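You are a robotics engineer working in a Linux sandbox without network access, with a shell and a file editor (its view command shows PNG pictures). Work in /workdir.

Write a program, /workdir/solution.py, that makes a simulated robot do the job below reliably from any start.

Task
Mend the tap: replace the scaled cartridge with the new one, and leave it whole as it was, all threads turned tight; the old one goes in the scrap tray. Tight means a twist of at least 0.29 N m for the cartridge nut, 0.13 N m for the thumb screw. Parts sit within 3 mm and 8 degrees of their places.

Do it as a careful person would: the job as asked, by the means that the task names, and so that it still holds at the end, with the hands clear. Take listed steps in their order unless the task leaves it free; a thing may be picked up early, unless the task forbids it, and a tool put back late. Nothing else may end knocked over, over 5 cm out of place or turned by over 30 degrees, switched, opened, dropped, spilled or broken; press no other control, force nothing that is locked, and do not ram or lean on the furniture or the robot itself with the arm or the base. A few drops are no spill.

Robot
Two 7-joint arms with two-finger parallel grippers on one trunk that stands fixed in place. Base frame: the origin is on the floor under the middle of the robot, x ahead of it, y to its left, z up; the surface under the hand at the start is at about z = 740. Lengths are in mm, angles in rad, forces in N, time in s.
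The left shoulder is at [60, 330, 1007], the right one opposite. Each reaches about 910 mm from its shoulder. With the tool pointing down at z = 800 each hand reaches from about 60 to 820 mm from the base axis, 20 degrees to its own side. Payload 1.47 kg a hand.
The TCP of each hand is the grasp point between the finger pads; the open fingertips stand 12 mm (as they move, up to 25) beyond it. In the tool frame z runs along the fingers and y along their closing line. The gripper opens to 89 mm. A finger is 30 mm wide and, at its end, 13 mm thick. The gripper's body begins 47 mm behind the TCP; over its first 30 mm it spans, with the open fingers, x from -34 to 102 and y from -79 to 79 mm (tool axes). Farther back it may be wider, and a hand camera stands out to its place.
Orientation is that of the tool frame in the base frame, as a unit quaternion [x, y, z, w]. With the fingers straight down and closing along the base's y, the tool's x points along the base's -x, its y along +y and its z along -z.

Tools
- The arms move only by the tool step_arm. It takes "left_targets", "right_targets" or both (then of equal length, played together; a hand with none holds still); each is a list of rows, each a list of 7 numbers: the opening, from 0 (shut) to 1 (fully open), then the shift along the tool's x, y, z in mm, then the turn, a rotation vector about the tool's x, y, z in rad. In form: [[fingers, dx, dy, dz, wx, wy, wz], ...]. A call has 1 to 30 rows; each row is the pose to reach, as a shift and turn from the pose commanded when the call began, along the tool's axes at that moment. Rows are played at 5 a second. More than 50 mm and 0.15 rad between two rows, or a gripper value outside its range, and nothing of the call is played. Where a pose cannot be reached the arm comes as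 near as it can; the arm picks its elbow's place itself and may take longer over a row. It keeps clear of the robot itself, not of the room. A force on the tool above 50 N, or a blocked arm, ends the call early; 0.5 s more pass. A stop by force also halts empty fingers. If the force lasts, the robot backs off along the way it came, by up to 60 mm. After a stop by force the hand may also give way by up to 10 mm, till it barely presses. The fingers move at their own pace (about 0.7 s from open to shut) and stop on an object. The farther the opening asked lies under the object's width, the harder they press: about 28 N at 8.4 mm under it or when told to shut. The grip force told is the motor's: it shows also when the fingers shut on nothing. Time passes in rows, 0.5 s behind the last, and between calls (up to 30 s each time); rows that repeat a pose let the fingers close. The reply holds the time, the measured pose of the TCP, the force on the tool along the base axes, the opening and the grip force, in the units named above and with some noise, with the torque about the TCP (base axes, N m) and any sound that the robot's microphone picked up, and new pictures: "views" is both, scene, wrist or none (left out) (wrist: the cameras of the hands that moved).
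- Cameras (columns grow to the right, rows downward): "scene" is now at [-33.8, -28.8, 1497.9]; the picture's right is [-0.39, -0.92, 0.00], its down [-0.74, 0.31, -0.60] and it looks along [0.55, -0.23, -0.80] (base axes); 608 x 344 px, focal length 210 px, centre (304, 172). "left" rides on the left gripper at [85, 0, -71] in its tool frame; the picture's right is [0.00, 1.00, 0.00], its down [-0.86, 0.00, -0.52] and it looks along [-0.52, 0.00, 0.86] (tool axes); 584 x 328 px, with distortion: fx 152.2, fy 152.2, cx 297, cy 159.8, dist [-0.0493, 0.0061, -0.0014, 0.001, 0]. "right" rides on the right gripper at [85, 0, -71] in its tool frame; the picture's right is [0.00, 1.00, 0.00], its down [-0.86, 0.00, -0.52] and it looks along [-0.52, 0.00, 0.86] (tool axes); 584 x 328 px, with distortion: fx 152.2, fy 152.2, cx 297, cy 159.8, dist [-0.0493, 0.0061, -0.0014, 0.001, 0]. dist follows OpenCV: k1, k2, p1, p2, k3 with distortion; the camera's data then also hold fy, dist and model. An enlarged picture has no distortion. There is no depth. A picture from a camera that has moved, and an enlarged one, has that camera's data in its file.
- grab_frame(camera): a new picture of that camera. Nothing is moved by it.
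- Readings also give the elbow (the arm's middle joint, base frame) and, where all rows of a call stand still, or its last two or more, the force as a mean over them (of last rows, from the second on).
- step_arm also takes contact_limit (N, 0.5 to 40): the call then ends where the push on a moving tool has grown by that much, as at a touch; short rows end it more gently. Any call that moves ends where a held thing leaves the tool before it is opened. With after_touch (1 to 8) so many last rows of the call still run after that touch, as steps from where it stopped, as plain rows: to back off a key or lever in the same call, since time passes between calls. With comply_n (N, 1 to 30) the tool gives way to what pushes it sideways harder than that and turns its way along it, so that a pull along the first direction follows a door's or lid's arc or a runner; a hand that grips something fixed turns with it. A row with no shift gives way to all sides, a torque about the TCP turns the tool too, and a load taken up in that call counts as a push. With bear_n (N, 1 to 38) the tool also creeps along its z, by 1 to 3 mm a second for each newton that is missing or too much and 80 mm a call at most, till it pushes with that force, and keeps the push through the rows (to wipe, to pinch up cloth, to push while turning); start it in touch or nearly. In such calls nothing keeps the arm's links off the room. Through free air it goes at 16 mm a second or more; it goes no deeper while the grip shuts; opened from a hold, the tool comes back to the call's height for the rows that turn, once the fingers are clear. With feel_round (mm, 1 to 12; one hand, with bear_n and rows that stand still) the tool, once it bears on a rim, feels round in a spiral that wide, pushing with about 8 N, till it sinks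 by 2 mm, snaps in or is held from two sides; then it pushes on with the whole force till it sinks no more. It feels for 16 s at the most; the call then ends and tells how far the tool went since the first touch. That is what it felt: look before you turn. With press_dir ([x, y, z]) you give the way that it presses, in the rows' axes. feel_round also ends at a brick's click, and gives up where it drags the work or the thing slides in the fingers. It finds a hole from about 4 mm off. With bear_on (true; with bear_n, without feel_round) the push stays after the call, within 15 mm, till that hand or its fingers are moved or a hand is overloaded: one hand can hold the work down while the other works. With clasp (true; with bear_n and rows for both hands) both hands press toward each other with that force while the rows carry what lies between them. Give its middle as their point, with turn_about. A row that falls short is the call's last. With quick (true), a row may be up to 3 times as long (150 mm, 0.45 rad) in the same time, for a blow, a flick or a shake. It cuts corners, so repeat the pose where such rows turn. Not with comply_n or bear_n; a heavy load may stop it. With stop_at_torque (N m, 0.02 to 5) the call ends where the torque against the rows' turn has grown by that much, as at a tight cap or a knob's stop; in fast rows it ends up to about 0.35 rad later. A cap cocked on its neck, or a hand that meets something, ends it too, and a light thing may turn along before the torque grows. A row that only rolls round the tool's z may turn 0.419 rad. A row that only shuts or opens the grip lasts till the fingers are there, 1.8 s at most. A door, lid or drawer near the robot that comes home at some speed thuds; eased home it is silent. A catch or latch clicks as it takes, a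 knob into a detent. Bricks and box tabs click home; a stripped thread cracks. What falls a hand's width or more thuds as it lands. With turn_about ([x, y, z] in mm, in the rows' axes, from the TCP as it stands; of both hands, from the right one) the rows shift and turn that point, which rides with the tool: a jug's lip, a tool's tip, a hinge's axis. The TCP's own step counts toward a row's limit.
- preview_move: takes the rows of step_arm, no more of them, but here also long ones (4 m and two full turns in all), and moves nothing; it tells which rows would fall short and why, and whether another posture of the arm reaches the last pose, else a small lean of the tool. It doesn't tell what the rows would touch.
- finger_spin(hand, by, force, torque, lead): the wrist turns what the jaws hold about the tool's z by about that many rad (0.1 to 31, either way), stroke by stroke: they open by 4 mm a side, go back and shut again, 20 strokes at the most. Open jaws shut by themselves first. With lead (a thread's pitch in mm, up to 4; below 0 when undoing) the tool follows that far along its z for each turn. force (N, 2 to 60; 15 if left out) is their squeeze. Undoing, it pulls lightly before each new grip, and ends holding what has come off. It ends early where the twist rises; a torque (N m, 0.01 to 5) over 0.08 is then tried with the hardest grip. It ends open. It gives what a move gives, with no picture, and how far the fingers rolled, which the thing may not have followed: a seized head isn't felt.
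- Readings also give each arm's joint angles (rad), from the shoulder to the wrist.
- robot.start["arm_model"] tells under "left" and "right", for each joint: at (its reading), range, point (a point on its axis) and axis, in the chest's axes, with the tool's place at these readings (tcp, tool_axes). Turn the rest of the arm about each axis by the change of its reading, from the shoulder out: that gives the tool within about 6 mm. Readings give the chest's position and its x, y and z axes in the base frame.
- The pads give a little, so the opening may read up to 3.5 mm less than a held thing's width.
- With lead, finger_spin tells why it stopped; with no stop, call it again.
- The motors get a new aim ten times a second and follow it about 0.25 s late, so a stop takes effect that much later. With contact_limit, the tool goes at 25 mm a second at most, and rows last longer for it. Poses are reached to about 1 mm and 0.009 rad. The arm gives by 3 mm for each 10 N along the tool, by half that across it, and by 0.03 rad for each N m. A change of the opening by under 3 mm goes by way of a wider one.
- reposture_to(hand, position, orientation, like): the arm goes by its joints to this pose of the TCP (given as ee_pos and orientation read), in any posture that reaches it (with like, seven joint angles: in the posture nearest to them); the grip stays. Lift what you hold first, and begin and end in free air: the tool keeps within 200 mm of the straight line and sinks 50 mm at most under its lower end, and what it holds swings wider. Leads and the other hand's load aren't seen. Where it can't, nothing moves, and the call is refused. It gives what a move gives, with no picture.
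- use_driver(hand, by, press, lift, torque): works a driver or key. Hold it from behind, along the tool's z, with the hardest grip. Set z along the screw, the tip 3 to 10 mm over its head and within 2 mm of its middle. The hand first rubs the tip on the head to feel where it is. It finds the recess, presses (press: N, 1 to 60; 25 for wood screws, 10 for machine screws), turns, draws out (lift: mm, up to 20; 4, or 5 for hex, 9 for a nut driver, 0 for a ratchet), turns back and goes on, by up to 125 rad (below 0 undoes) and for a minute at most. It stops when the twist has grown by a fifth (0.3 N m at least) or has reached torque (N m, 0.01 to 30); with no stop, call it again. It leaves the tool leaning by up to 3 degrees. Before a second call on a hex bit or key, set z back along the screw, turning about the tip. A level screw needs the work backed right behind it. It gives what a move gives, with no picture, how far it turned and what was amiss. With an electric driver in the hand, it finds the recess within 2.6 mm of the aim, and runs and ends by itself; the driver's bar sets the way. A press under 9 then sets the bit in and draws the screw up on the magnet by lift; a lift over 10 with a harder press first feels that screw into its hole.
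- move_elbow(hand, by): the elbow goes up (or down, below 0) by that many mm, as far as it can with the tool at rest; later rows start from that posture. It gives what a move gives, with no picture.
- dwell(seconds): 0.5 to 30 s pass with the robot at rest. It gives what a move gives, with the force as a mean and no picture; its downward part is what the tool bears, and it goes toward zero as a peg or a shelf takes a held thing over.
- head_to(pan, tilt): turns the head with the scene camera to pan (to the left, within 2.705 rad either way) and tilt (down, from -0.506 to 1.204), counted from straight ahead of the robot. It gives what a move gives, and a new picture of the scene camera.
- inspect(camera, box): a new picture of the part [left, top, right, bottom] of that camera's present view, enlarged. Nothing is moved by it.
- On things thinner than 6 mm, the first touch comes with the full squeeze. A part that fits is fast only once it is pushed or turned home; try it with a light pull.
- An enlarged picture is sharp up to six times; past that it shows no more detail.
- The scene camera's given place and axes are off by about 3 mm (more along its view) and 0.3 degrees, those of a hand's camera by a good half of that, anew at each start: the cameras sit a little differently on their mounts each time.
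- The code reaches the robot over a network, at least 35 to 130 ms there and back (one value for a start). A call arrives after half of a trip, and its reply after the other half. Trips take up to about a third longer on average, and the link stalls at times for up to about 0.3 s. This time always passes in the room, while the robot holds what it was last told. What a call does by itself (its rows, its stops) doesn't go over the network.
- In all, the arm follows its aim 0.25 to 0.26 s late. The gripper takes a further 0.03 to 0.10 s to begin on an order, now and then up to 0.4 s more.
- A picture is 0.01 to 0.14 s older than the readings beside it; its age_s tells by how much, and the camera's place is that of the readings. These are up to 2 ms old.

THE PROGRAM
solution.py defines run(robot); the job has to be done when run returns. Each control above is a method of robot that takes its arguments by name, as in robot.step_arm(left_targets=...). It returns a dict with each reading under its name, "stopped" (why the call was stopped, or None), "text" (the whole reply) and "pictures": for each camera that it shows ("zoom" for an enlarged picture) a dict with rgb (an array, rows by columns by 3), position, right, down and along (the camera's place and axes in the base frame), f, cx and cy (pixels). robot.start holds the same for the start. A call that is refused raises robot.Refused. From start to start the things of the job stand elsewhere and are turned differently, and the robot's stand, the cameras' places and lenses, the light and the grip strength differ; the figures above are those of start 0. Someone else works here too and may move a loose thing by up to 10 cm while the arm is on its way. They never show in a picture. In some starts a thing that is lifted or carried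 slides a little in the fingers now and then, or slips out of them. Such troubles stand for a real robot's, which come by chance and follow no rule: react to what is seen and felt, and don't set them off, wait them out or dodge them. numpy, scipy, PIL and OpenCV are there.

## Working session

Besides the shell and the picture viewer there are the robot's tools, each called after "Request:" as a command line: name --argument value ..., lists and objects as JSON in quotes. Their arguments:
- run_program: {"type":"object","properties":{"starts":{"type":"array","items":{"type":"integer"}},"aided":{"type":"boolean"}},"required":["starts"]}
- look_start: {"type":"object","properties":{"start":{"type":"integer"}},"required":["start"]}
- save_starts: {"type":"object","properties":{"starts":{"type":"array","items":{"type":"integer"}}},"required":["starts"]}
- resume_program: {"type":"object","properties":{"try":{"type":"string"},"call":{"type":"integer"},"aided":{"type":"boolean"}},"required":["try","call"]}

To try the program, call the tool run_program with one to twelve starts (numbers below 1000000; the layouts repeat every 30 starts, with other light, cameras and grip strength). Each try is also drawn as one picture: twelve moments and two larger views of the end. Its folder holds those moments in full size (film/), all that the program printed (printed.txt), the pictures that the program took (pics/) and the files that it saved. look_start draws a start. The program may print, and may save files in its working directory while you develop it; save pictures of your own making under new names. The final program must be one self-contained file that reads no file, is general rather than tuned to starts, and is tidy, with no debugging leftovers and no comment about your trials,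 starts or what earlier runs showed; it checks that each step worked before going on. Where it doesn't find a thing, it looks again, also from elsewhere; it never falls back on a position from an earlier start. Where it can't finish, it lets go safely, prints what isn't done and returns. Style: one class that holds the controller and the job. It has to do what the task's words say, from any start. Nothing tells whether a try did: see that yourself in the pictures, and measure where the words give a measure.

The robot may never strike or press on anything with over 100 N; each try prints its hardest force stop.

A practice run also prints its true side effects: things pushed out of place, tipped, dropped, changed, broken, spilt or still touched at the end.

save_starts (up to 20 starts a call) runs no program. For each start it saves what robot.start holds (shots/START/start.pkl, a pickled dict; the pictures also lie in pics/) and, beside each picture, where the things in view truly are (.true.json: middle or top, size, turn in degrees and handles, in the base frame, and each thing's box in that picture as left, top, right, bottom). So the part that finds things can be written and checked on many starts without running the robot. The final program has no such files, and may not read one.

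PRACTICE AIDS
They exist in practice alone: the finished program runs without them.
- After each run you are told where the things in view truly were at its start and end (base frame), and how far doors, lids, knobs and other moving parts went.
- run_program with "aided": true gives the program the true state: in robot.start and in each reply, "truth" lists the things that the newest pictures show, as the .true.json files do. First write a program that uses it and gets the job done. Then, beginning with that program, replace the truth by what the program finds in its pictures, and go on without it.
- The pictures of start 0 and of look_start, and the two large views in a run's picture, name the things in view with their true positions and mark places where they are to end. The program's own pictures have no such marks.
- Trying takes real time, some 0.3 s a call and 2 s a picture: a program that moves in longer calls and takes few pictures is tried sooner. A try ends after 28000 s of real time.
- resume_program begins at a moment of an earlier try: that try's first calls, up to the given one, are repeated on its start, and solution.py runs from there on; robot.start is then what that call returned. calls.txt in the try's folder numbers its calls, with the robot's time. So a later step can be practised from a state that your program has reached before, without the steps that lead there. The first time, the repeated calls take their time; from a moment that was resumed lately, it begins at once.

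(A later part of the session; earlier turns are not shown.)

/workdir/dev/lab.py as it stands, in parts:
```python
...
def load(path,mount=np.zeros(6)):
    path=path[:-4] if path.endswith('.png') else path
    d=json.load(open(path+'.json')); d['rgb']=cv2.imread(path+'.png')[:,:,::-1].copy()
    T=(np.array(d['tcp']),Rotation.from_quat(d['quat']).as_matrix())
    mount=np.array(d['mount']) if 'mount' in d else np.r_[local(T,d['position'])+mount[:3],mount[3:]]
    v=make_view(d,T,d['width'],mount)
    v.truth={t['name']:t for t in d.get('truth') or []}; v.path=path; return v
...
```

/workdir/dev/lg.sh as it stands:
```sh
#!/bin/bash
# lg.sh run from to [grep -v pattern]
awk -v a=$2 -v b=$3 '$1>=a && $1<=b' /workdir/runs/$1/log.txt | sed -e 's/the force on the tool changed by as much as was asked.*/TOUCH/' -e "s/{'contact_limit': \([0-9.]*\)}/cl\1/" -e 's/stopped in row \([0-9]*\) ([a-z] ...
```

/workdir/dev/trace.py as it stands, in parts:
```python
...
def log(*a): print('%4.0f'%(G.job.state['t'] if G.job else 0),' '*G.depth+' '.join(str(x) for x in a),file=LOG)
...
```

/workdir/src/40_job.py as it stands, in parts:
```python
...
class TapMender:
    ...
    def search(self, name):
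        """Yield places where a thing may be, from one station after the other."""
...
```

```bash
cd /workdir && python3 - <<'EOF'
import json,glob,numpy as np
for s in range(30):
    T={}
    for f in glob.glob(f'shots/{s}/**/*.true.json',recursive=True):
        d=json.load(open(f)); d=d if isinstance(d,list) else d.get('things',d)
        for t in d: T[t['name']]=t
    tap=np.array(T['cover dome']['centre'][:2]) if 'cover dome' in T else None
    out=f'{s} tap {tap} r {np.hypot(*(tap-[60,330])):.0f}'
    if 'tap kit board' in T:
        b=T['tap kit board']; a=np.radians(b['yaw']-90); c=np.array(b['centre'][:2])+np.array([[np.cos(a),-np.sin(a)],[np.sin(a),np.cos(a)]])@[72,37.6]
        out+=f' socket {c.round()} r {np.hypot(*(c-[60,330])):.0f}'
    if 'new cartridge' in T: c=np.array(T['new cartridge']['centre']); out+=f' new {c} r {np.hypot(*(c[:2]-[60,330])):.0f}'
    if 'scrap tray' in T: c=np.array(T['scrap tray']['centre']); out+=f' tray {c[:2]} r {np.hypot(*(c[:2]-[60,-330])):.0f}'
    print(out)
EOF
dev/lg.sh 019_start4 0 2000 '> examine\|< examine\|> in_hand\|spot board\|spot tray\| \. 1 ' | awk '$1>=379 && $1<=700' | grep "pick_up\|< locate\|set_down\|!\|< in_hand\|left the" | cut -c1-170
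```

```text
0 tap [ 547. -100.] r 650 new [517.  55. 787.] r 533 tray [ 562. -363.] r 503
1 tap [647. -50.] r 699 socket [561. 113.] r 546 new [623. 206. 787.] r 576
2 tap [447.  50.] r 478 socket [265. 300.] r 207 new [312. 196. 773.] r 285 tray [ 461. -140.] r 444
3 tap [597.   0.] r 630 socket [440. 260.] r 387 new [602. 245. 787.] r 549 tray [ 664. -164.] r 626
4 tap [ 597. -100.] r 688 socket [485. 176.] r 452 new [667. 213. 787.] r 618 tray [ 635. -350.] r 575
5 tap [447. -50.] r 542 socket [336. 215.] r 299 new [384. 208. 787.] r 346 tray [ 493. -294.] r 434
6 tap [597.   0.] r 630 socket [428. 205.] r 388 new [505. 321. 787.] r 445 tray [ 640. -239.] r 587
7 tap [497. -50.] r 579 socket [379. 126.] r 379 new [514. 343. 773.] r 454 tray [ 505. -248.] r 452
8 tap [447.   0.] r 509 socket [298. 245.] r 253 new [515. 375. 773.] r 457 tray [ 474. -159.] r 448
9 tap [497.   0.] r 548 socket [394. 218.] r 352 new [389. 299. 787.] r 330 tray [ 566. -233.] r 515
10 tap [547.   0.] r 588 new [606. 207. 787.] r 560
11 tap [497.   0.] r 548 socket [406. 191.] r 373 new [399. 387. 773.] r 344 tray [ 506. -225.] r 458
12 tap [597. -50.] r 658 socket [421. 128.] r 414 new [482. 131. 787.] r 467 tray [ 618. -214.] r 570
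13 tap [ 597. -100.] r 688 socket [426. 158.] r 405 new [470. 218. 787.] r 425 tray [ 605. -295.] r 546
14 tap [597.   0.] r 630 socket [510. 197.] r 469 new [667. 309. 773.] r 607 tray [ 611. -199.] r 566
15 tap [497.  50.] r 519 socket [388. 258.] r 336 new [426. 197. 787.] r 389 tray [ 523. -215.] r 477
16 tap [547. -50.] r 618 socket [483. 171.] r 452 new [555. 231. 787.] r 505 tray [ 556. -319.] r 496
17 tap [547.  50.] r 562 socket [407. 250.] r 356 new [432. 132. 756.] r 421 tray [ 559. -152.] r 530
18 tap [447. -50.] r 542 socket [323. 216.] r 287 new [449. 230. 787.] r 402 tray [ 496. -255.] r 442
19 tap [547. 100.] r 539 socket [363. 291.] r 305 new [626. 467. 773.] r 582 tray [ 578. -108.] r 564
20 tap [447. -50.] r 542 socket [255. 142.] r 271 new [415.  33. 764.] r 463 tray [ 464. -306.] r 405
21 tap [497.   0.] r 548 socket [314. 190.] r 291 new [464. 352. 773.] r 405 tray [ 513. -173.] r 479
22 tap [ 547. -100.] r 650 socket [434. 171.] r 406 new [466.  87. 787.] r 473 tray [ 607. -337.] r 547
23 tap [ 547. -100.] r 650 socket [365.  94.] r 386 new [436. 253. 773.] r 384 tray [ 567. -293.] r 508
24 tap [497.  50.] r 519 socket [413. 244.] r 364 new [547. 148. 757.] r 520 tray [ 531. -145.] r 506
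25 tap [447. -50.] r 542 socket [317. 171.] r 302 new [404. 153. 787.] r 387 tray [ 459. -266.] r 404
26 tap [447.   0.] r 509 socket [326. 238.] r 282 new [536. 302. 773.] r 477 tray [ 461. -163.] r 434
27 tap [547. -50.] r 618 socket [446. 133.] r 433 new [520. 234. 787.] r 470 tray [ 585. -226.] r 535
28 tap [547. 100.] r 539 socket [415. 313.] r 356 new [461. 379. 787.] r 404 tray [ 584. -155.] r 552
29 tap [447. 100.] r 450 socket [364. 292.] r 307 new [461. 379. 787.] r 404 tray [ 469. -124.] r 458
 379 . 26 l [630.6 57.7 897.7] t0.00 y0.71 j-1.84 F [-0.8, -0.9, -1.0] Mz 0.02 w 0.1 22.8 r20 the held thing left the tool; the commanded pose is now the measured {'heard
 379 ! insert RuntimeError('the new cartridge slipped out of the fingers')
 379 ! put_on RuntimeError('the new cartridge slipped out of the fingers')
 400 < locate ([695.3 195.1 762.6] ln1.63 x-2.06 z-0.27) ERR[-0.2 -1.1 0.1] t93/90 dyaw 79
 400 > pick_up l new ([695.3 195.1 762.6] ln1.63 x-2.06 z-0.27)
 414 > set_down l [432.3 -250. 740.3] 2.88 1.57
 417 < in_hand 0.40 ([-21. -0.1 15.6] ln1.50 x1.83 z0.01)ERR[0.3 -0.8 2.1] t90/89 dyaw 88
 429 < locate ([400.5 -243.1 756.9] ln1.55 x-1.77 z-0.26) ERR[-0.7 -1. -1.8] t88/90 dyaw 93
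 429 > pick_up l new ([400.5 -243.1 756.9] ln1.55 x-1.77 z-0.26)
 440 > set_down l [432.3 -250. 740.3] 2.88 1.57
 442 < in_hand 0.48 ([-27.8 0.2 15. ] ln1.58 x1.55 z0.00)ERR[-0.1 -0.7 -2.5] t90/91 dyaw 87
 456 < locate ([400.5 -242. 756.8] ln1.56 x-1.79 z-0.26) ERR[-0.8 -1. -2.1] t89/90 dyaw 92
 456 > pick_up l new ([400.5 -242. 756.8] ln1.56 x-1.79 z-0.26)
 466 > set_down l [432.3 -250. 740.3] 2.88 1.57
 468 < in_hand 0.50 ([-27.5 0.2 14.6] ln1.58 x1.56 z-0.00)ERR[-0.2 -1. -2.9] t90/91 dyaw 88
 482 < locate ([399.7 -242.7 756.9] ln1.55 x-1.77 z-0.26) ERR[-0.5 -0.7 -2.8] t88/90 dyaw 93
 482 > pick_up l new ([399.7 -242.7 756.9] ln1.55 x-1.77 z-0.26)
 492 > set_down l [432.3 -250. 740.3] 2.88 1.57
 494 < in_hand 0.47 ([-27.5 0.1 14.9] ln1.59 x1.53 z0.00)ERR[0.4 -1.2 -0.9] t90/92 dyaw 88
 508 < locate ([398.9 -243.2 757. ] ln1.56 x-1.77 z-0.26) ERR[-0.2 -0.9 -3. ] t89/90 dyaw 93
 508 > pick_up l new ([398.9 -243.2 757. ] ln1.56 x-1.77 z-0.26)
 518 > set_down l [432.3 -250. 740.3] 2.88 1.57
 521 < in_hand 0.50 ([-28.1 0.1 14.8] ln1.58 x1.55 z0.00)ERR[-0.5 -0.4 -2.4] t90/91 dyaw 87
 534 < locate ([402.2 -235.1 756.5] ln1.56 x-1.81 z-0.25) ERR[-1.1 -2.1 -3.4] t89/90 dyaw 91
 534 > pick_up l new ([402.2 -235.1 756.5] ln1.56 x-1.81 z-0.25)
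 544 > set_down l [432.3 -250. 740.3] 2.88 1.57
 547 < in_hand 0.42 ([-28.7 0.6 15. ] ln1.57 x1.57 z-0.01)ERR[-1.3 -1.2 -3.6] t90/91 dyaw 88
 554 ! put_on RuntimeError('the new cartridge could not be stood up')
 563 < locate ([404.4 -229.8 758.1] ln1.56 x1.27 z-0.26) ERR[-0.6 -0.8 -1.1] t89/90 dyaw -92
 563 > pick_up l new ([404.4 -229.8 758.1] ln1.56 x1.27 z-0.26)
 574 . 7 l [426.1 -247.9 856.6] t0.01 y2.88 j0.78 F [-0.1, -0.2, -0.2] Mz 0.0 w 0.0 19.6 r7 the held thing left the tool; the commanded pose is now the measured o {'stopp
 574 ! park RuntimeError('the new cartridge slipped out of the fingers')
 574 ! put_on RuntimeError('the new cartridge slipped out of the fingers')
 598 < locate ([409.4 -285.7 756.1] ln1.56 x-1.28 z0.25) ERR[-0.4 0. -2.8] t89/90 dyaw 92
 598 > pick_up r new ([409.4 -285.7 756.1] ln1.56 x-1.28 z0.25)
 612 > set_down r [432.3 -250. 740.3] -1.44 0.00
 614 < in_hand 0.58 ([-23.3 0.3 35.4] ln2.17 x0.55 z0.00)ERR[-0.5 2.7 -1.5] t0/1 dyaw 115
 637 < locate ([434.1 -251. 739.9] ln0.00 x-0.64 z-1.71) ERR[0.3 -1. -0.1] t0/0 dyaw 1
 637 > pick_up l new ([434.1 -251. 739.9] ln0.00 x-0.64 z-1.71)
 651 < in_hand 0.47 ([-2.6 -0.1 49. ] ln3.14 x0.02 z-0.00)ERR[1.2 0.2 -0.3] t0/0 dyaw 0
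 665 < locate ([508. 19.3 740.8] ln0.00 x1.83 z1.73) ERR[0. -0.7 0.8] t0/0 dyaw 153
 665 > pick_up l nut ([508. 19.3 740.8] ln0.00 x1.83 z1.73)
 678 < in_hand 0.82 ([-0.7 0.1 26.7] ln3.14 x1.32 z-0.73)ERR[0.2 -0.1 0.6] t0/1 dyaw 154
```

```bash
cd /workdir && cat > dev/tw.py <<'EOF'
import sys,re,glob
for f in sorted(glob.glob(f'/workdir/runs/{sys.argv[1]}_start*/log.txt')):
    on=False
    for l in open(f):
        if '> pull_tight' in l: on=True; name=l.split()[4]; out=[]; ys=None
        elif '< pull_tight' in l or '! pull_tight' in l: on=False; print(f.split('/')[-2],name,' '.join(out),l.split()[-1])
        elif on:
            m=re.search(r'\. 1 .*Mz (\S+) w \S+ (\S+)',l)
            if m and float(m[2])>10: out.append(m[1])
            if '< twist_now' in l: out.append('('+l.split()[-1]+')')
EOF
python3 dev/tw.py 019
```

```text
019_start0 nut -0.06 (0.02) 0.15 0.17 0.2 0.39 0.4 0.41 0.26 0.19 0.14 0.55 0.49 0.77 (0.30) True
019_start0 screw -0.01 (0.04) 0.06 0.21 0.25 0.18 0.25 0.27 0.2 0.2 0.25 0.32 (0.08) False
019_start0 screw 0.08 (-0.03) 0.26 0.3 0.44 (0.08) True
019_start1 nut -0.22 (0.12) 0.41 0.37 0.26 0.22 0.43 0.46 0.55 0.46 0.36 0.37 0.34 0.17 0.22 0.46 0.59 0.4 0.43 0.4 (0.13) False
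019_start1 nut 0.11 (0.05) 0.33 0.47 0.5 0.45 (0.12) False
019_start1 nut 0.17 (-0.07) 0.33 0.51 0.53 (0.12) True
019_start15 nut -0.13 (0.06) 0.59 0.53 0.48 (0.27) True
019_start15 screw -0.01 (0.04) 0.25 0.22 0.28 (0.14) True
019_start24 nut 0.03 (-0.01) 0.08 0.28 0.17 0.33 0.5 0.6 (0.36) True
019_start24 screw 0.03 (0.03) 0.19 0.19 0.22 0.21 0.33 (0.09) False
019_start24 screw 0.03 (-0.01) 0.25 0.26 0.17 (0.03) False
019_start24 screw -0.05 (0.02) 0.06 0.26 0.08 0.29 0.3 0.21 (0.02) False
019_start24 screw 0.02 (0.00) 0.27 0.18 0.19 (-0.02) False
019_start24 screw 0.05 (-0.02) 0.19 0.23 0.14 0.22 (0.01) False
019_start24 screw 0.05 (-0.00) 0.2 0.13 0.08 0.24 0.2 0.34 (0.07) False
019_start24 screw -0.02 (-0.02) 0.22 0.18 0.18 0.22 0.33 (0.02) False
019_start24 screw -0.03 (0.06) 0.07 0.28 0.16 0.23 0.27 0.29 0.35 (0.12) False
019_start24 screw -0.1 (0.06) 0.34 0.34 0.33 (0.12) True
019_start4 nut -0.12 (0.18) 0.52 0.33 0.38 0.32 0.28 0.28 0.69 0.56 0.5 0.44 0.02 0.14 0.41 0.4 0.43 0.54 0.45 0.4 (0.11) False
019_start4 nut 0.18 (-0.05) 0.23 0.17 0.52 0.65 (0.32) True
019_start4 screw -0.01 (0.01) 0.15 0.17 0.16 0.25 0.34 (0.06) False
019_start4 screw 0.1 (0.01) 0.16 0.29 0.22 (0.05) False
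019_start4 screw 0.03 (-0.02) 0.02 0.21 0.22 0.27 (0.02) False
019_start4 screw -0.05 (-0.01) 0.24 0.19 0.21 (-0.01) False
019_start4 screw -0.07 (-0.05) 0.12 0.21 0.27 (0.01) False
019_start4 screw 0.04 (-0.00) 0.19 0.21 0.26 (0.06) False
019_start4 screw 0.02 (-0.02) 0.2 0.13 0.17 0.24 0.22 (0.07) False
019_start4 screw -0.04 (0.00) 0.24 0.27 0.17 (0.03) False
019_start4 screw -0.01 (-0.01) 0.27 0.2 0.34 (0.10) True
```

```bash
cd /workdir && wc -l src/*.py dev/*.py dev/*.sh && cat src/10_head.py src/20_shapes.py
```

```text
   125 src/10_head.py
   168 src/20_shapes.py
   295 src/30_vision.py
   877 src/40_job.py
    99 dev/a1.py
    96 dev/base.py
    33 dev/cal0.py
    24 dev/cal1.py
    13 dev/e1.py
    21 dev/e2.py
    14 dev/e3.py
    13 dev/e4.py
    42 dev/e5.py
     7 dev/e6.py
    31 dev/e7.py
     8 dev/ed.py
    27 dev/fit.py
    15 dev/geo.py
     8 dev/hough.py
    25 dev/lab.py
    14 dev/mont.py
    15 dev/off.py
    34 dev/p1.py
     7 dev/t1.py
    36 dev/t2.py
    16 dev/t3.py
    23 dev/t4.py
    10 dev/t5.py
     5 dev/t6.py
    82 dev/trace.py
    10 dev/tw.py
     5 dev/build.sh
     3 dev/lg.sh
  2201 total
"""Replace the cartridge of a mixer tap, with two arms and their hand cameras.

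Lengths are in mm and angles in rad. A pose is a pair (origin, axes). Each thing has its origin in
the middle of its underside, z up its axis and x toward its key, arm or spout. A stance is a pose of
the hand as six numbers: position, tilt about the base's x and y, and a yaw that counts whole turns.
"""
from functools import lru_cache
from types import SimpleNamespace

import cv2
import numpy as np
from scipy.optimize import least_squares
from scipy.spatial.transform import Rotation

PI = np.pi
UP = np.array([0.0, 0.0, 1.0])
FINGERS_DOWN = np.diag([-1.0, 1.0, -1.0])
FULL_OPENING = 88.7


# ---------------------------------------------------------------- geometry

def turn(vector):
    return Rotation.from_rotvec(vector).as_matrix()


def turn_y(angle):
    return turn([0, angle, 0])


def turn_z(angle):
    return turn([0, 0, angle])


def turn_of(axes):
    return Rotation.from_matrix(axes).as_rotvec()


def wrap(angle):
    return (angle + PI) % (2 * PI) - PI


def at(point, z):
    return np.array([point[0], point[1], z], float)


def level(angle):
    return np.array([np.cos(angle), np.sin(angle), 0.0])


def bearing(vector):
    return float(np.arctan2(vector[1], vector[0]))


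def apart(a, b):
    """The distance of two points as seen from above."""
    return float(np.hypot(a[0] - b[0], a[1] - b[1]))


def place(pose, points):
    return np.asarray(points, float) @ pose[1].T + pose[0]


def local(pose, points):
    return (np.asarray(points, float) - pose[0]) @ pose[1]


def chain(outer, inner):
    return place(outer, inner[0]), outer[1] @ inner[1]


def inverse(pose):
    return -pose[0] @ pose[1], pose[1].T


def raised(pose, height):
    return pose[0] + UP * height, pose[1]


def spun(pose, angle):
    return pose[0], pose[1] @ turn_z(angle)


def lean(pose):
    """The angle between a thing's axis and the vertical."""
    return float(np.arccos(np.clip(pose[1][2, 2], -1, 1)))


def tilt_to(direction):
    """The least turn that takes the vertical to a direction."""
    axis = np.cross(UP, direction)
    return axis / max(np.linalg.norm(axis), 1e-9) * np.arccos(np.clip(direction[2], -1, 1))


def righted(pose):
    return pose[0], turn(-tilt_to(pose[1][:, 2])) @ pose[1]


def pose_of(stance):
    return stance[:3].copy(), turn(at(stance[3:5], 0)) @ turn_z(stance[5]) @ FINGERS_DOWN


def stance_of(pose, near_yaw):
    tilt = tilt_to(-pose[1][:, 2])
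    yaw = bearing(-(turn(-tilt) @ pose[1])[:, 0])
    return np.array([*pose[0], *tilt[:2], near_yaw + wrap(yaw - near_yaw)])


def between(start, end, stride):
    """Stances from one to another within the limits of a row; a long way begins and ends gently."""
    change = end - start
    shift, tilt = np.linalg.norm(change[:3]), np.linalg.norm(change[3:5])
    count = max(shift / stride, tilt / 0.1, 1.0)
    rolling = apart(start, end) < 0.01 and tilt < 1e-4 and shift < 6
    count = int(np.ceil(max(count, abs(change[5]) / 0.41 if rolling else np.hypot(tilt, change[5]) / 0.14)))
    steps = np.r_[0.5, np.ones(max(count - 1, 1)), 0.5, 0.2] if shift > 25 and stride > 10 else np.ones(count)
    return [start + change * share for share in np.cumsum(steps) / steps.sum()]


def tip_depth(opening):
    """How far the fingertips stand beyond the TCP."""
    return float(np.interp(opening, [0, 11, 22, 31, 40, 49, 58, 71, FULL_OPENING],
                           [24.5, 25.3, 25.2, 24.9, 24.2, 23.2, 21.6, 18.5, 12.3]))


# ---------------------------------------------------------------- shapes

def grid_on(low, high, spacing):
    """Points on the faces of a block."""
    lines = [np.linspace(a, b, max(2, int(np.ceil((b - a) / spacing)) + 1)) for a, b in zip(low, high)]
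    points = np.stack(np.meshgrid(*lines), -1).reshape(-1, 3)
    return points[np.any(np.isclose(points, low) | np.isclose(points, high), axis=1)]


def circle(radius, z, spacing, least):
    angles = np.linspace(0, 2 * PI, max(least, int(2 * PI * radius / spacing)), endpoint=False)
    return np.array([level(angle) * radius + UP * z for angle in angles])


def shape(drums=(), blocks=(), rings=(), lines=(), spots=(), spacing=1.5, footprint=None):
    """Sample the edges and the coloured surfaces of a thing.

    drums: (radius, low, high, colour), about the axis; blocks: (low corner, high corner, colour);
    rings: (x, y, z, radius); lines: (from, to); spots: (radius, z, colour), on level faces;
    footprint: a block that has the green mat about it.
    """
    points, tangents, patches = [], [], []
    for x, y, z, radius in rings:
        ring = circle(radius, 0, spacing, 12)
        points += list(ring + [x, y, z])
        tangents += list(np.cross(UP, ring) / radius)
    for start, end in np.array(lines, float).reshape(-1, 2, 3):
        length = np.linalg.norm(end - start)
        count = max(2, int(length / spacing))
        points += [start + (end - start) * (i + 0.5) / count for i in range(count)]
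        tangents += [(end - start) / length] * count
    for radius, low, high, colour in drums:
        heights = np.linspace(low, high, max(3, int((high - low) / 4) + 2))[1:-1]
        patches += [(circle(radius, z, 4, 8), colour) for z in heights]
    for low, high, colour in blocks:
        faces = grid_on(low, high, min(3 * spacing, np.sort(np.subtract(high, low))[1] / 3))
        patches.append((faces[np.sum(np.isclose(faces, low) | np.isclose(faces, high), axis=1) == 1], colour))
    patches += [(circle(radius, z, 4, 8), colour) for radius, z, colour in spots]
    skin = [(point, colour) for patch, colour in patches if colour for point in patch]
    points, surround = np.array(points), np.zeros((0, 3))
    if footprint:
        surround = grid_on(at(footprint[0], 0) - [9, 9, 1], at(footprint[1], 0) + [9, 9, 1], 12)
        surround = surround[(surround[:, 2] > 0) & np.any(np.abs(surround - np.clip(surround, *footprint)) > 8, axis=1)] - UP
    middle = (points.min(0) + points.max(0)) / 2
    return SimpleNamespace(
        drums=[drum[:3] for drum in drums], blocks=[block[:2] for block in blocks], spacing=spacing,
        points=points, tangents=np.array(tangents), middle=middle, size=np.linalg.norm(points - middle, axis=1).max(),
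        skin=np.array([point for point, _ in skin]).reshape(-1, 3), colours=np.array([colour for _, colour in skin]),
        surround=surround)


def rims(*pairs):
    return [(0, 0, z, radius) for radius, z in pairs]


def outline(low, high, z):
    corners = [(low[0], low[1], z), (high[0], low[1], z), (high[0], high[1], z), (low[0], high[1], z)]
    return [(corners[i - 1], corners[i]) for i in range(4)]


def frame(low, high):
    uprights = [((x, y, low[2]), (x, y, high[2])) for x in (low[0], high[0]) for y in (low[1], high[1])]
    return outline(low, high, low[2]) + outline(low, high, high[2]) + uprights


STEM = (-4.4, -4.4, 51.0), (4.4, 4.4, 66.0)
KEY = (17.0, -2.5, 18.0), (19.8, 2.5, 33.0)
LEVER_ARM = (19.0, -8.4, 9.0), (87.0, 8.4, 15.7)
LEVER_HOLE = (-4.8, -4.8), (4.8, 4.8)
PLATE = (-44.6, -69.6, 0.0), (74.5, 69.6, 15.0)
BOLTS = np.array([(x, y, 18.3) for x in (-31.4, 60.7) for y in (-56.0, 56.0)])
BOARD = (-110.0, -85.0, 0.0), (110.0, 85.0, 13.0)
TRAY = (-58.5, -48.5, 0.0), (58.5, 48.5, 30.0)
LEAFLET = (-3.0, -210.0, 0.0), (0.0, 210.0, 297.0)
LEAFLET_LEAN = 0.47
SOCKET_ON_BOARD = np.array([72.0, -37.6, 14.0])
SCREW_IN_SOCKET = 2.0


def cartridge(body, trim):
    return shape(drums=[(17.0, 0.0, 7.0, trim), (17.0, 7.0, 37.3, body), (12.0, 37.3, 51.0, body)],
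                 blocks=[(*STEM, trim), (*KEY, None)], lines=frame(*STEM),
                 rings=rims((17.0, 0.5), (17.0, 7.0), (16.8, 37.2), (12.0, 37.3), (11.7, 50.8), (2.6, 66.0)),
                 spots=[(14.5, 37.3, body), (9.0, 51.0, body)])


def tray():
    (x0, y0, _), (x1, y1, top) = TRAY
    walls = [((x0, y0, 0), (x1, y1, 4)), ((x0, y0, 0), (x0 + 2, y1, top)), ((x1 - 2, y0, 0), (x1, y1, top)),
             ((x0, y0, 0), (x1, y0 + 2, top)), ((x0, y1 - 2, 0), (x1, y1, top))]
    return shape(blocks=[(*wall, "red") for wall in walls], lines=outline(*TRAY, top) + outline(*TRAY, 0),
                 spacing=4.0)


SHAPES = {
    "screw": shape(drums=[(2.5, 0.0, 13.3, None), (11.0, 13.3, 23.0, "dark"), (9.5, 23.0, 25.0, None)],
                   rings=rims((2.5, 0.0), (11.0, 13.4), (11.0, 22.9), (7.0, 25.0)),
                   spots=[(4.0, 25.0, "pale"), (8.5, 25.0, "dark"), (7.0, 13.3, "dark")], spacing=1.0),
    "lever": shape(drums=[(20.9, 0.0, 14.1, None), (18.5, 14.1, 17.0, None)], blocks=[(*LEVER_ARM, "metal")],
                   rings=rims((20.9, 0.0), (20.9, 14.1), (18.5, 17.0)) + [(33.9, y, 15.8, 2.0) for y in (-4.0, 4.0)],
                   lines=outline(*LEVER_HOLE, 17.0) + outline(*LEVER_HOLE, 0.0) + frame(*LEVER_ARM),
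                   spots=[(14.0, 17.0, "metal"), (14.0, 0.0, "metal")]),
    "dome": shape(drums=[(25.0, 0.0, 29.6, None), (20.3, 29.6, 34.2, None), (13.0, 34.2, 35.6, None)],
                  rings=rims((25.0, 0.0), (23.3, 0.0), (25.0, 29.6), (20.3, 34.2), (12.8, 35.6)),
                  spots=[(16.5, 35.2, "metal")]),
    "nut": shape(drums=[(22.7, 0.0, 21.0, None), (21.7, 21.0, 22.0, None)],
                 rings=rims((22.7, 0.2), (20.0, 0.0), (22.7, 21.0), (21.7, 22.0), (12.6, 22.0)),
                 spots=[(15.5, 22.0, "brass"), (19.0, 22.0, "brass")]),
    "new": cartridge("blue", "pale"),
    "old": cartridge("brass", "brass"),
    "socket": shape(drums=[(6.2, 0.0, 14.6, None)], rings=rims((6.2, 0.0), (6.2, 14.6), (3.2, 14.6)), spacing=0.7),
    "board": shape(blocks=[(*BOARD, "wood")], lines=frame(*BOARD), spacing=6.0, footprint=BOARD),
    "tray": tray(),
    "leaflet": shape(blocks=[(*LEAFLET, "pale")], lines=frame(*LEAFLET), spacing=10.0),
    "body": shape(drums=[(25.0, 15.0, 88.0, None), (20.0, 88.0, 101.0, None)],
                  blocks=[(*PLATE, "metal"), ((0, -13, 35), (115, 13, 90), None)],
                  rings=[(*bolt, 5.6) for bolt in BOLTS], lines=frame(*PLATE), spacing=2.5, footprint=PLATE),
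}
STEM_SHAPE = shape(blocks=[(*STEM, None)], lines=frame(*STEM), spacing=0.7)
KEY_SHAPE = shape(blocks=[(*KEY, "pale")], lines=frame(*KEY), spacing=0.7)


def distance_to(solid, points):
    """How far points, in the thing's axes, lie outside it; below 0 within."""
    gaps = [np.stack([np.hypot(points[:, 0], points[:, 1]) - radius,
                      np.maximum(low - points[:, 2], points[:, 2] - high)], 1) for radius, low, high in solid.drums]
    gaps += [np.maximum(np.subtract(low, points), np.subtract(points, high)) for low, high in solid.blocks]
    return np.min([np.linalg.norm(np.maximum(gap, 0), axis=1) + np.minimum(gap.max(1), 0) for gap in gaps], axis=0)


def finger_blocks(opening):
    """The fingers and their links as blocks in tool axes."""
    half, tip, blocks = opening / 2, tip_depth(opening), []
    for near, far, low, high in ((half, half + 14, tip - 45, tip), (half + 2, half + 22, tip - 45, tip - 14),
                                 (half + 2, half + 34, -75, tip - 32)):
        blocks += [((-15, near, low), (15, far, high)), ((-15, -far, low), (15, -near, high))]
    return blocks


@lru_cache(maxsize=None)
def hand_points(opening):
    """Points on the fingers, the gripper's body, the camera and the wrist, in tool axes."""
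    bulk = [((-34, -45, -100), (34, 45, -47)), ((0, -35, -110), (102, 35, -50)), ((-48, -48, -250), (48, 48, -100))]
    return np.concatenate([grid_on(*block, 7.5) for block in finger_blocks(opening)]
                          + [grid_on(*block, 16) for block in bulk])


def resting(name, point, axes):
    """The pose of a thing, turned to these axes, that rests on a level surface with its middle over a point."""
    solid = SHAPES[name]
    return at(point - axes[:, 2] * solid.middle[2], point[2] - (solid.points @ axes[2]).min()), axes


def ways_to_rest(name, point):
    """A thing's poses at a point: standing, lying and upside down, each turned all ways."""
    around = np.arange(0, 2 * PI, PI / 10)
    leans = {"screw": [(1.1, around), (PI / 2, around), (PI, [0])],
             "lever": [(0.1, np.arange(0, 2 * PI, PI / 20)), (PI, np.arange(0, 2 * PI, PI / 20))],
             "dome": [(0, [0]), (PI / 2, around), (PI, [0])], "nut": [(0, [0]), (PI / 2, around), (PI, [0])],
             "new": [(0, [0, PI / 4]), (PI / 2, around)], "old": [(0, [0, PI / 4]), (PI / 2, around)],
             "board": [(0, np.arange(0, PI, 0.1))], "tray": [(0, np.arange(0, PI, 0.1))]}[name]
    return [resting(name, point, turn_z(yaw) @ turn_y(slant)) for slant, yaws in leans for yaw in yaws]


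def middle_of(name, pose):
    return place(pose, UP * SHAPES[name].middle[2])
```

```bash
cd /workdir && cat src/30_vision.py
```

```text
# ---------------------------------------------------------------- seeing

def lens_of(picture):
    return SimpleNamespace(focal=float(picture["f"]), centre=np.array([picture["cx"], picture["cy"]], float),
                           dist=picture.get("dist"), size=np.array(picture["rgb"].shape[1::-1]))


def camera_axes(picture):
    return np.array([picture["right"], picture["down"], picture["along"]], float).T


def make_view(picture, tool, opening, mount):
    view = lens_of(picture)
    view.picture, view.tool, view.opening, view.maps = picture, tool, opening, {}
    view.tone = cv2.GaussianBlur(np.sqrt(picture["rgb"].astype(np.float32) / 255 + 0.01), (0, 0), 0.8)
    remount(view, mount)
    return view


def remount(view, mount):
    """Set the view's camera by its mount: its place on the tool, and the turn by which its given axes are off."""
    view.camera = place(view.tool, mount[:3]), turn(view.tool[1] @ mount[3:]) @ camera_axes(view.picture)


def project(view, points):
    inner = local(view.camera, points)
    flat = inner[..., :2] / np.maximum(inner[..., 2:], 1.0)
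    if view.dist is not None:
        k1, k2, p1, p2 = view.dist[:4]
        x, y = np.clip(flat[..., 0], -3, 3), np.clip(flat[..., 1], -3, 3)
        square = x * x + y * y
        radial = 1 + k1 * square + k2 * square ** 2
        flat = np.stack([x * radial + 2 * p1 * x * y + p2 * (square + 2 * x * x),
                         y * radial + 2 * p2 * x * y + p1 * (square + 2 * y * y)], -1)
    return flat * view.focal + view.centre


def pixel_size(view, point):
    return float(max(local(view.camera, point)[2], 20.0) / view.focal)


def inside(view, pixels, margin=2):
    return np.all((pixels >= margin) & (pixels < view.size - 1 - margin), axis=-1)


def lookup(image, pixels):
    grid = pixels.reshape(len(pixels), -1, 2).astype(np.float32)
    found = cv2.remap(image, grid, None, cv2.INTER_LINEAR, borderMode=cv2.BORDER_REPLICATE)
    return found.reshape(pixels.shape[:-1] + image.shape[2:])


def hidden(points, eye, drums, blocks, shrink=0.35):
    """Which points a solid hides from the eye."""
    rays = eye - points
    rays[np.abs(rays) < 1e-9] = 1e-9
    result = np.zeros(len(points), bool)
    for radius, low, high in drums:
        a = np.sum(rays[:, :2] ** 2, 1)
        b = np.sum(rays[:, :2] * points[:, :2], 1)
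        root = b * b - a * (np.sum(points[:, :2] ** 2, 1) - (radius - shrink) ** 2)
        span = np.sqrt(np.maximum(root, 0))
        ends = np.sort((np.array([low + shrink, high - shrink]) - points[:, 2:]) / rays[:, 2:], 1)
        first, last = np.maximum((-b - span) / a, ends[:, 0]), np.minimum((-b + span) / a, ends[:, 1])
        result |= (root > 0) & (np.maximum(first, 0) < np.minimum(last, 1))
    for low, high in blocks:
        one, other = (np.add(low, shrink) - points) / rays, (np.subtract(high, shrink) - points) / rays
        first, last = np.minimum(one, other).max(1), np.maximum(one, other).min(1)
        result |= np.maximum(first, 0) < np.minimum(last, 1)
    return result


def unhidden(points, eye, things):
    """Which points none of the things, (shape, pose) pairs, hides from the eye."""
    seen = np.ones(len(points), bool)
    for solid, pose in things:
        seen &= ~hidden(local(pose, points), local(pose, eye), solid.drums, solid.blocks)
    return seen


def in_sight(view, points, things=()):
    """Which points are in the picture and behind neither the gripper nor any of the things."""
    eye, gripper = view.camera[0], finger_blocks(view.opening) + [((-34, -45, -200), (45, 45, -47))]
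    return (inside(view, project(view, points)) & (local(view.camera, points)[:, 2] > 10) & unhidden(points, eye, things)
            & ~hidden(local(view.tool, points), local(view.tool, eye), (), gripper, -0.8))


def contour(view, solid, pose, others=()):
    """The edge points of a thing that the view shows, in the thing's axes, with their normals in the picture."""
    points, tangents = [solid.points], [solid.tangents]
    eye = local(pose, view.camera[0])
    for radius, low, high in solid.drums:
        if high - low >= 5 and np.hypot(*eye[:2]) > radius:
            heights = np.arange(low + solid.spacing / 2, high, solid.spacing)
            for side in (-1, 1):
                foot = level(bearing(eye) + side * np.arccos(radius / np.hypot(*eye[:2]))) * radius
                points.append(foot + heights[:, None] * UP)
                tangents.append(np.tile(UP, (len(heights), 1)))
    points, tangents = np.concatenate(points), np.concatenate(tangents)
    along = project(view, place(pose, points + tangents * 0.5)) - project(view, place(pose, points))
    length = np.linalg.norm(along, axis=1)
    seen = in_sight(view, place(pose, points), [(solid, pose), *others])
    seen &= length > 0.12 / pixel_size(view, pose[0])
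    return points[seen], along[seen][:, ::-1] * [-1, 1] / length[seen, None]


def nearest_edges(view, pixels, normals, reach):
    """Search along each normal; gives the offset of the likeliest edge in pixels and its strength (0 to 1)."""
    steps = np.arange(-np.ceil(reach) - 1.5, np.ceil(reach) + 1.6, 0.5)
    line = pixels[:, None] + normals[:, None] * steps[:, None]
    aside = normals[:, None, ::-1] * [1.2, -1.2]
    profile = (lookup(view.tone, line) + lookup(view.tone, line + aside) + lookup(view.tone, line - aside)) / 3
    slope = np.linalg.norm(profile[:, 2:] - profile[:, :-2], axis=2)
    before, middle, after, steps = slope[:, :-2], slope[:, 1:-1], slope[:, 2:], steps[2:-2]
    strength = np.where((middle >= before) & (middle > after), middle ** 2 / (middle ** 2 + 0.025 ** 2), 0)
    best = np.argmax(strength * np.exp(-0.5 * (steps / (0.6 * reach)) ** 2), axis=1)
    chosen = np.arange(len(best)), best
    curve = np.minimum(before[chosen] - 2 * middle[chosen] + after[chosen], -1e-6)
    return steps[best] + np.clip(0.25 * (before[chosen] - after[chosen]) / curve, -0.25, 0.25), strength[chosen]


def colour_map(view, colour):
    """How well each pixel fits a colour, from 0 to 1."""
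    if colour not in view.maps:
        rgb = cv2.GaussianBlur(view.picture["rgb"].astype(np.float32) / 255, (0, 0), 1.0)
        hue, saturation, value = cv2.split(cv2.cvtColor(rgb, cv2.COLOR_RGB2HSV))

        def band(x, *corners):
            return np.interp(x, corners, [0, 1, 1, 0]).astype(np.float32)

        green = band(hue, 70, 90, 170, 185) * band(saturation, 0.07, 0.12, 0.38, 0.48) * band(value, 0.06, 0.12, 2, 3)
        pale = band(saturation, -1, 0, 0.25, 0.4) * (1 - green)
        view.maps.update(
            green=green, metal=pale, pale=pale * band(value, 0.12, 0.25, 2, 3),
            blue=band(hue, 200, 212, 240, 255) * band(saturation, 0.32, 0.52, 2, 3),
            brass=band(hue, 12, 24, 65, 85) * band(saturation, 0.15, 0.27, 2, 3),
            wood=band(hue, 15, 25, 70, 85) * band(saturation, 0.03, 0.1, 0.6, 0.7) * band(value, 0.4, 0.55, 2, 3),
            red=band((hue + 180) % 360, 160, 170, 190, 198) * band(saturation, 0.45, 0.6, 2, 3),
            dark=band(value, -1, 0, 0.2, 0.34) * (1 - 0.7 * green))
    return view.maps[colour]


def edge_maps(view, spread):
    """For eight directions of the normal: how clear an edge lies within spread pixels."""
    if spread not in view.maps:
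        tone = cv2.GaussianBlur(view.tone, (0, 0), 0.3 + 0.25 * spread)
        dx, dy = cv2.Sobel(tone, -1, 1, 0, scale=0.125), cv2.Sobel(tone, -1, 0, 1, scale=0.125)
        xx, xy, yy = (dx * dx).sum(2), (dx * dy).sum(2), (dy * dy).sum(2)
        clear = (xx + yy) / (xx + yy + (0.022 / (1 + 0.15 * spread)) ** 2)
        disc = cv2.getStructuringElement(cv2.MORPH_ELLIPSE, (spread // 2 * 2 + 1,) * 2)
        maps = []
        for a in np.arange(8) * PI / 8:
            share = (xx * np.cos(a) ** 2 + xy * np.sin(2 * a) + yy * np.sin(a) ** 2) / (xx + yy + 1e-9)
            maps.append(cv2.dilate((clear * share ** 4).astype(np.float32), disc))
        view.maps[spread] = np.array(maps) - 0.5 * np.mean(maps, 0)
    return view.maps[spread]


def likeness(view, solid, pose, shifts, spread, others=(), most=160):
    """How well the picture shows the thing at each shift of the pose: (by its edges, by its colours)."""
    def mean_at(images, layers, points):
        pixels = project(view, points[None] + shifts[:, None])
        seen = inside(view, pixels)
        index = np.where(seen[..., None], np.rint(pixels), 0).astype(int)
        return (images[layers, index[..., 1], index[..., 0]] * seen).sum(1) / max(len(points), 12)

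    points, normals = contour(view, solid, pose, others)
    some = slice(None, None, len(points) // most + 1)
    directions = np.rint(np.arctan2(normals[some, 1], normals[some, 0]) / (PI / 8)).astype(int) % 8
    by_edges = mean_at(edge_maps(view, spread), directions, place(pose, points[some]))
    seen = np.flatnonzero(in_sight(view, place(pose, solid.skin), [(solid, pose), *others]))
    seen = seen[::len(seen) // (most // 2) + 1]
    if len(seen) < 4:
        return by_edges, np.full(len(shifts), 0.5)
    names, layers = np.unique(solid.colours[seen], return_inverse=True)
    by_colours = mean_at(np.array([colour_map(view, n) for n in names]), layers, place(pose, solid.skin[seen]))
    if len(solid.surround):
        around = place(pose, solid.surround)
        around = around[unhidden(around, view.camera[0], [(solid, pose), *others])]
        by_colours *= np.minimum(1.3 * mean_at(colour_map(view, "green")[None], 0, around), 1) ** 2
    return by_edges, by_colours


def sweep(view, solid, poses, shifts, others=(), count=3):
    """The likeliest few of the poses, each tried at all shifts."""
    step = np.sort(np.linalg.norm(shifts - shifts[0], axis=1))[1] if len(shifts) > 1 else 1.0
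    spread = int(np.clip(step / pixel_size(view, poses[0][0]), 1, 9))
    ranked = []
    for pose in poses:
        by_edges, by_colours = likeness(view, solid, pose, shifts, spread, others)
        score = by_edges + 0.35 * by_colours
        for _ in range(count):
            best = np.argmax(score)
            ranked.append((score[best], (pose[0] + shifts[best], pose[1])))
            score[np.linalg.norm(shifts - shifts[best], axis=1) < 3.1 * step] = -1
    return [pose for _, pose in sorted(ranked, key=lambda entry: -entry[0])[:count]]


def level_grid(xs, ys, z=0.0):
    return np.stack(np.meshgrid(xs, ys, [z]), -1)[:, :, 0].astype(float)


def level_shifts(reach, step):
    line = np.arange(-(reach // step), reach // step + 1) * step
    shifts = level_grid(line, line).reshape(-1, 3)
    return shifts[np.linalg.norm(shifts, axis=1) <= reach + 1e-6]


def edge_equations(view, solid, pose, reach, others=()):
    """For each edge point: where it is, how its pixel follows a shift of it, how far off it is, and its weight."""
    points, normals = contour(view, solid, pose, others)
    if not len(points):
        return np.zeros((0, 3)), np.zeros((0, 3)), np.zeros(0), np.zeros(0)
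    points = place(pose, points)
    pixels = project(view, points)
    reach = max(reach / pixel_size(view, pose[0]), 1.5)
    offsets, strength = nearest_edges(view, pixels, normals, reach)
    slopes = np.stack([np.sum((project(view, points + 0.1 * axis) - pixels) * normals, 1) * 10 for axis in np.eye(3)], 1)
    return points, slopes, offsets, strength / (1 + (offsets / (0.35 * reach)) ** 2) ** 2


def refine(views, solid, pose, freedom, others=(), axes=np.eye(3), reaches=(3, 2, 2, 1.2, 1.2, 0.8, 0.8)):
    """Draw a pose onto the edges. freedom: how far it may well shift along, and turn about, each of the axes.

    Gives the pose and a score from 0 to 1: the share of its edges that is there, less what its colours lack.
    """
    pivot, gone = solid.points.mean(0), np.zeros(6)
    stiffness = np.diag(1 / np.maximum(np.array(freedom, float), 1e-4) ** 2)
    for reach in reaches:
        centre = place(pose, pivot)
        normal, pull = stiffness.copy(), -stiffness @ gone
        for view in views:
            points, slopes, offsets, weights = edge_equations(view, solid, pose, reach, others)
            rows = np.hstack([slopes @ axes, np.cross(points - centre, slopes) @ axes])
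            normal += 0.25 * (rows.T * weights) @ rows
            pull += 0.25 * (rows.T * weights) @ offsets
        step = np.linalg.solve(normal, pull)
        gone += step
        turned = turn(axes @ step[3:]) @ pose[1]
        pose = centre + axes @ step[:3] - turned @ pivot, turned
    scores = []
    for view in views:
        weights = edge_equations(view, solid, pose, max(1.6, 3 * pixel_size(view, pose[0])), others)[3]
        by_colours = likeness(view, solid, pose, np.zeros((1, 3)), 1, others)[1][0]
        scores.append(weights.sum() / max(len(weights), 40) * min(1.0, 0.4 + 0.8 * by_colours))
    return pose, float(np.mean(scores))


def spot(views, solid, poses, shifts, freedom, others=(), axes=np.eye(3), count=3):
    """The best fit, with its score, among the poses and their shifts."""
    reach = max(3.0, 3 * pixel_size(views[0], poses[0][0]))
    reaches = reach * np.array([1, 0.7, 0.7, 0.4, 0.4, 0.27, 0.27])
    return max((refine(views, solid, pose, freedom, others, axes, reaches)
                for pose in sweep(views[0], solid, poses, shifts, others, count)), key=lambda fit: fit[1])


def turn_to_key(views, pose, others):
    """Spin a cartridge's pose to its square stem and then to its key; the score tells how clear the key is."""
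    others = [(SHAPES["new"], spun(pose, PI + bearing(local(pose, views[-1].camera[0])))), *others]
    poses = [spun(pose, angle) for angle in np.arange(0, PI / 2, 0.08)]
    stem = spot(views[::-1], STEM_SHAPE, poses, np.zeros((1, 3)), (0.4, 0.4, 0.2, 0, 0, 0.1), others, count=4)[0]
    fits = []
    for quarter in range(4):
        turned = spun((pose[0], stem[1]), quarter * PI / 2)
        score = max(refine([view], KEY_SHAPE, turned, (0.5, 0.5, 0.5, 0, 0, 0), others, reaches=(1.5, 1))[1]
                    for view in views)
        fits.append((turned, score))
    return max(fits, key=lambda fit: fit[1])


def seen_from_above(view, image, grid):
    """An image of the view laid onto a level grid of points; zero where the view doesn't show them."""
    seen = in_sight(view, grid.reshape(-1, 3)).reshape(grid.shape[:2] + (1,) * (image.ndim - 2))
    return lookup(image, project(view, grid)) * seen


def changes(view, earlier, grid):
    """How much a view differs from an earlier one from the same place, from 0 to 1, on a level grid."""
    now, then = (seen_from_above(each, each.tone, grid) for each in (view, earlier))
    both = (now[..., 0] > 0) & (then[..., 0] > 0)
    gain = np.median(then[both] / now[both], axis=0)
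    return np.clip(np.linalg.norm(now * gain - then, axis=2) * both / 0.15 - 0.35, 0, 1).astype(np.float32)


def peaks(weights, grid, size, count):
    """The points of the grid about which the weights gather in patches of about that radius."""
    cells = size / apart(grid[0, 0], grid[0, 1])
    heap = cv2.GaussianBlur(weights, (0, 0), 0.5 * cells) - 0.8 * cv2.GaussianBlur(weights, (0, 0), 1.5 * cells)
    found = []
    while len(found) < count and heap.max() > 0.06:
        row, column = np.unravel_index(np.argmax(heap), heap.shape)
        found.append(grid[row, column])
        cv2.circle(heap, (int(column), int(row)), int(1.4 * cells), 0, -1)
    return found
```

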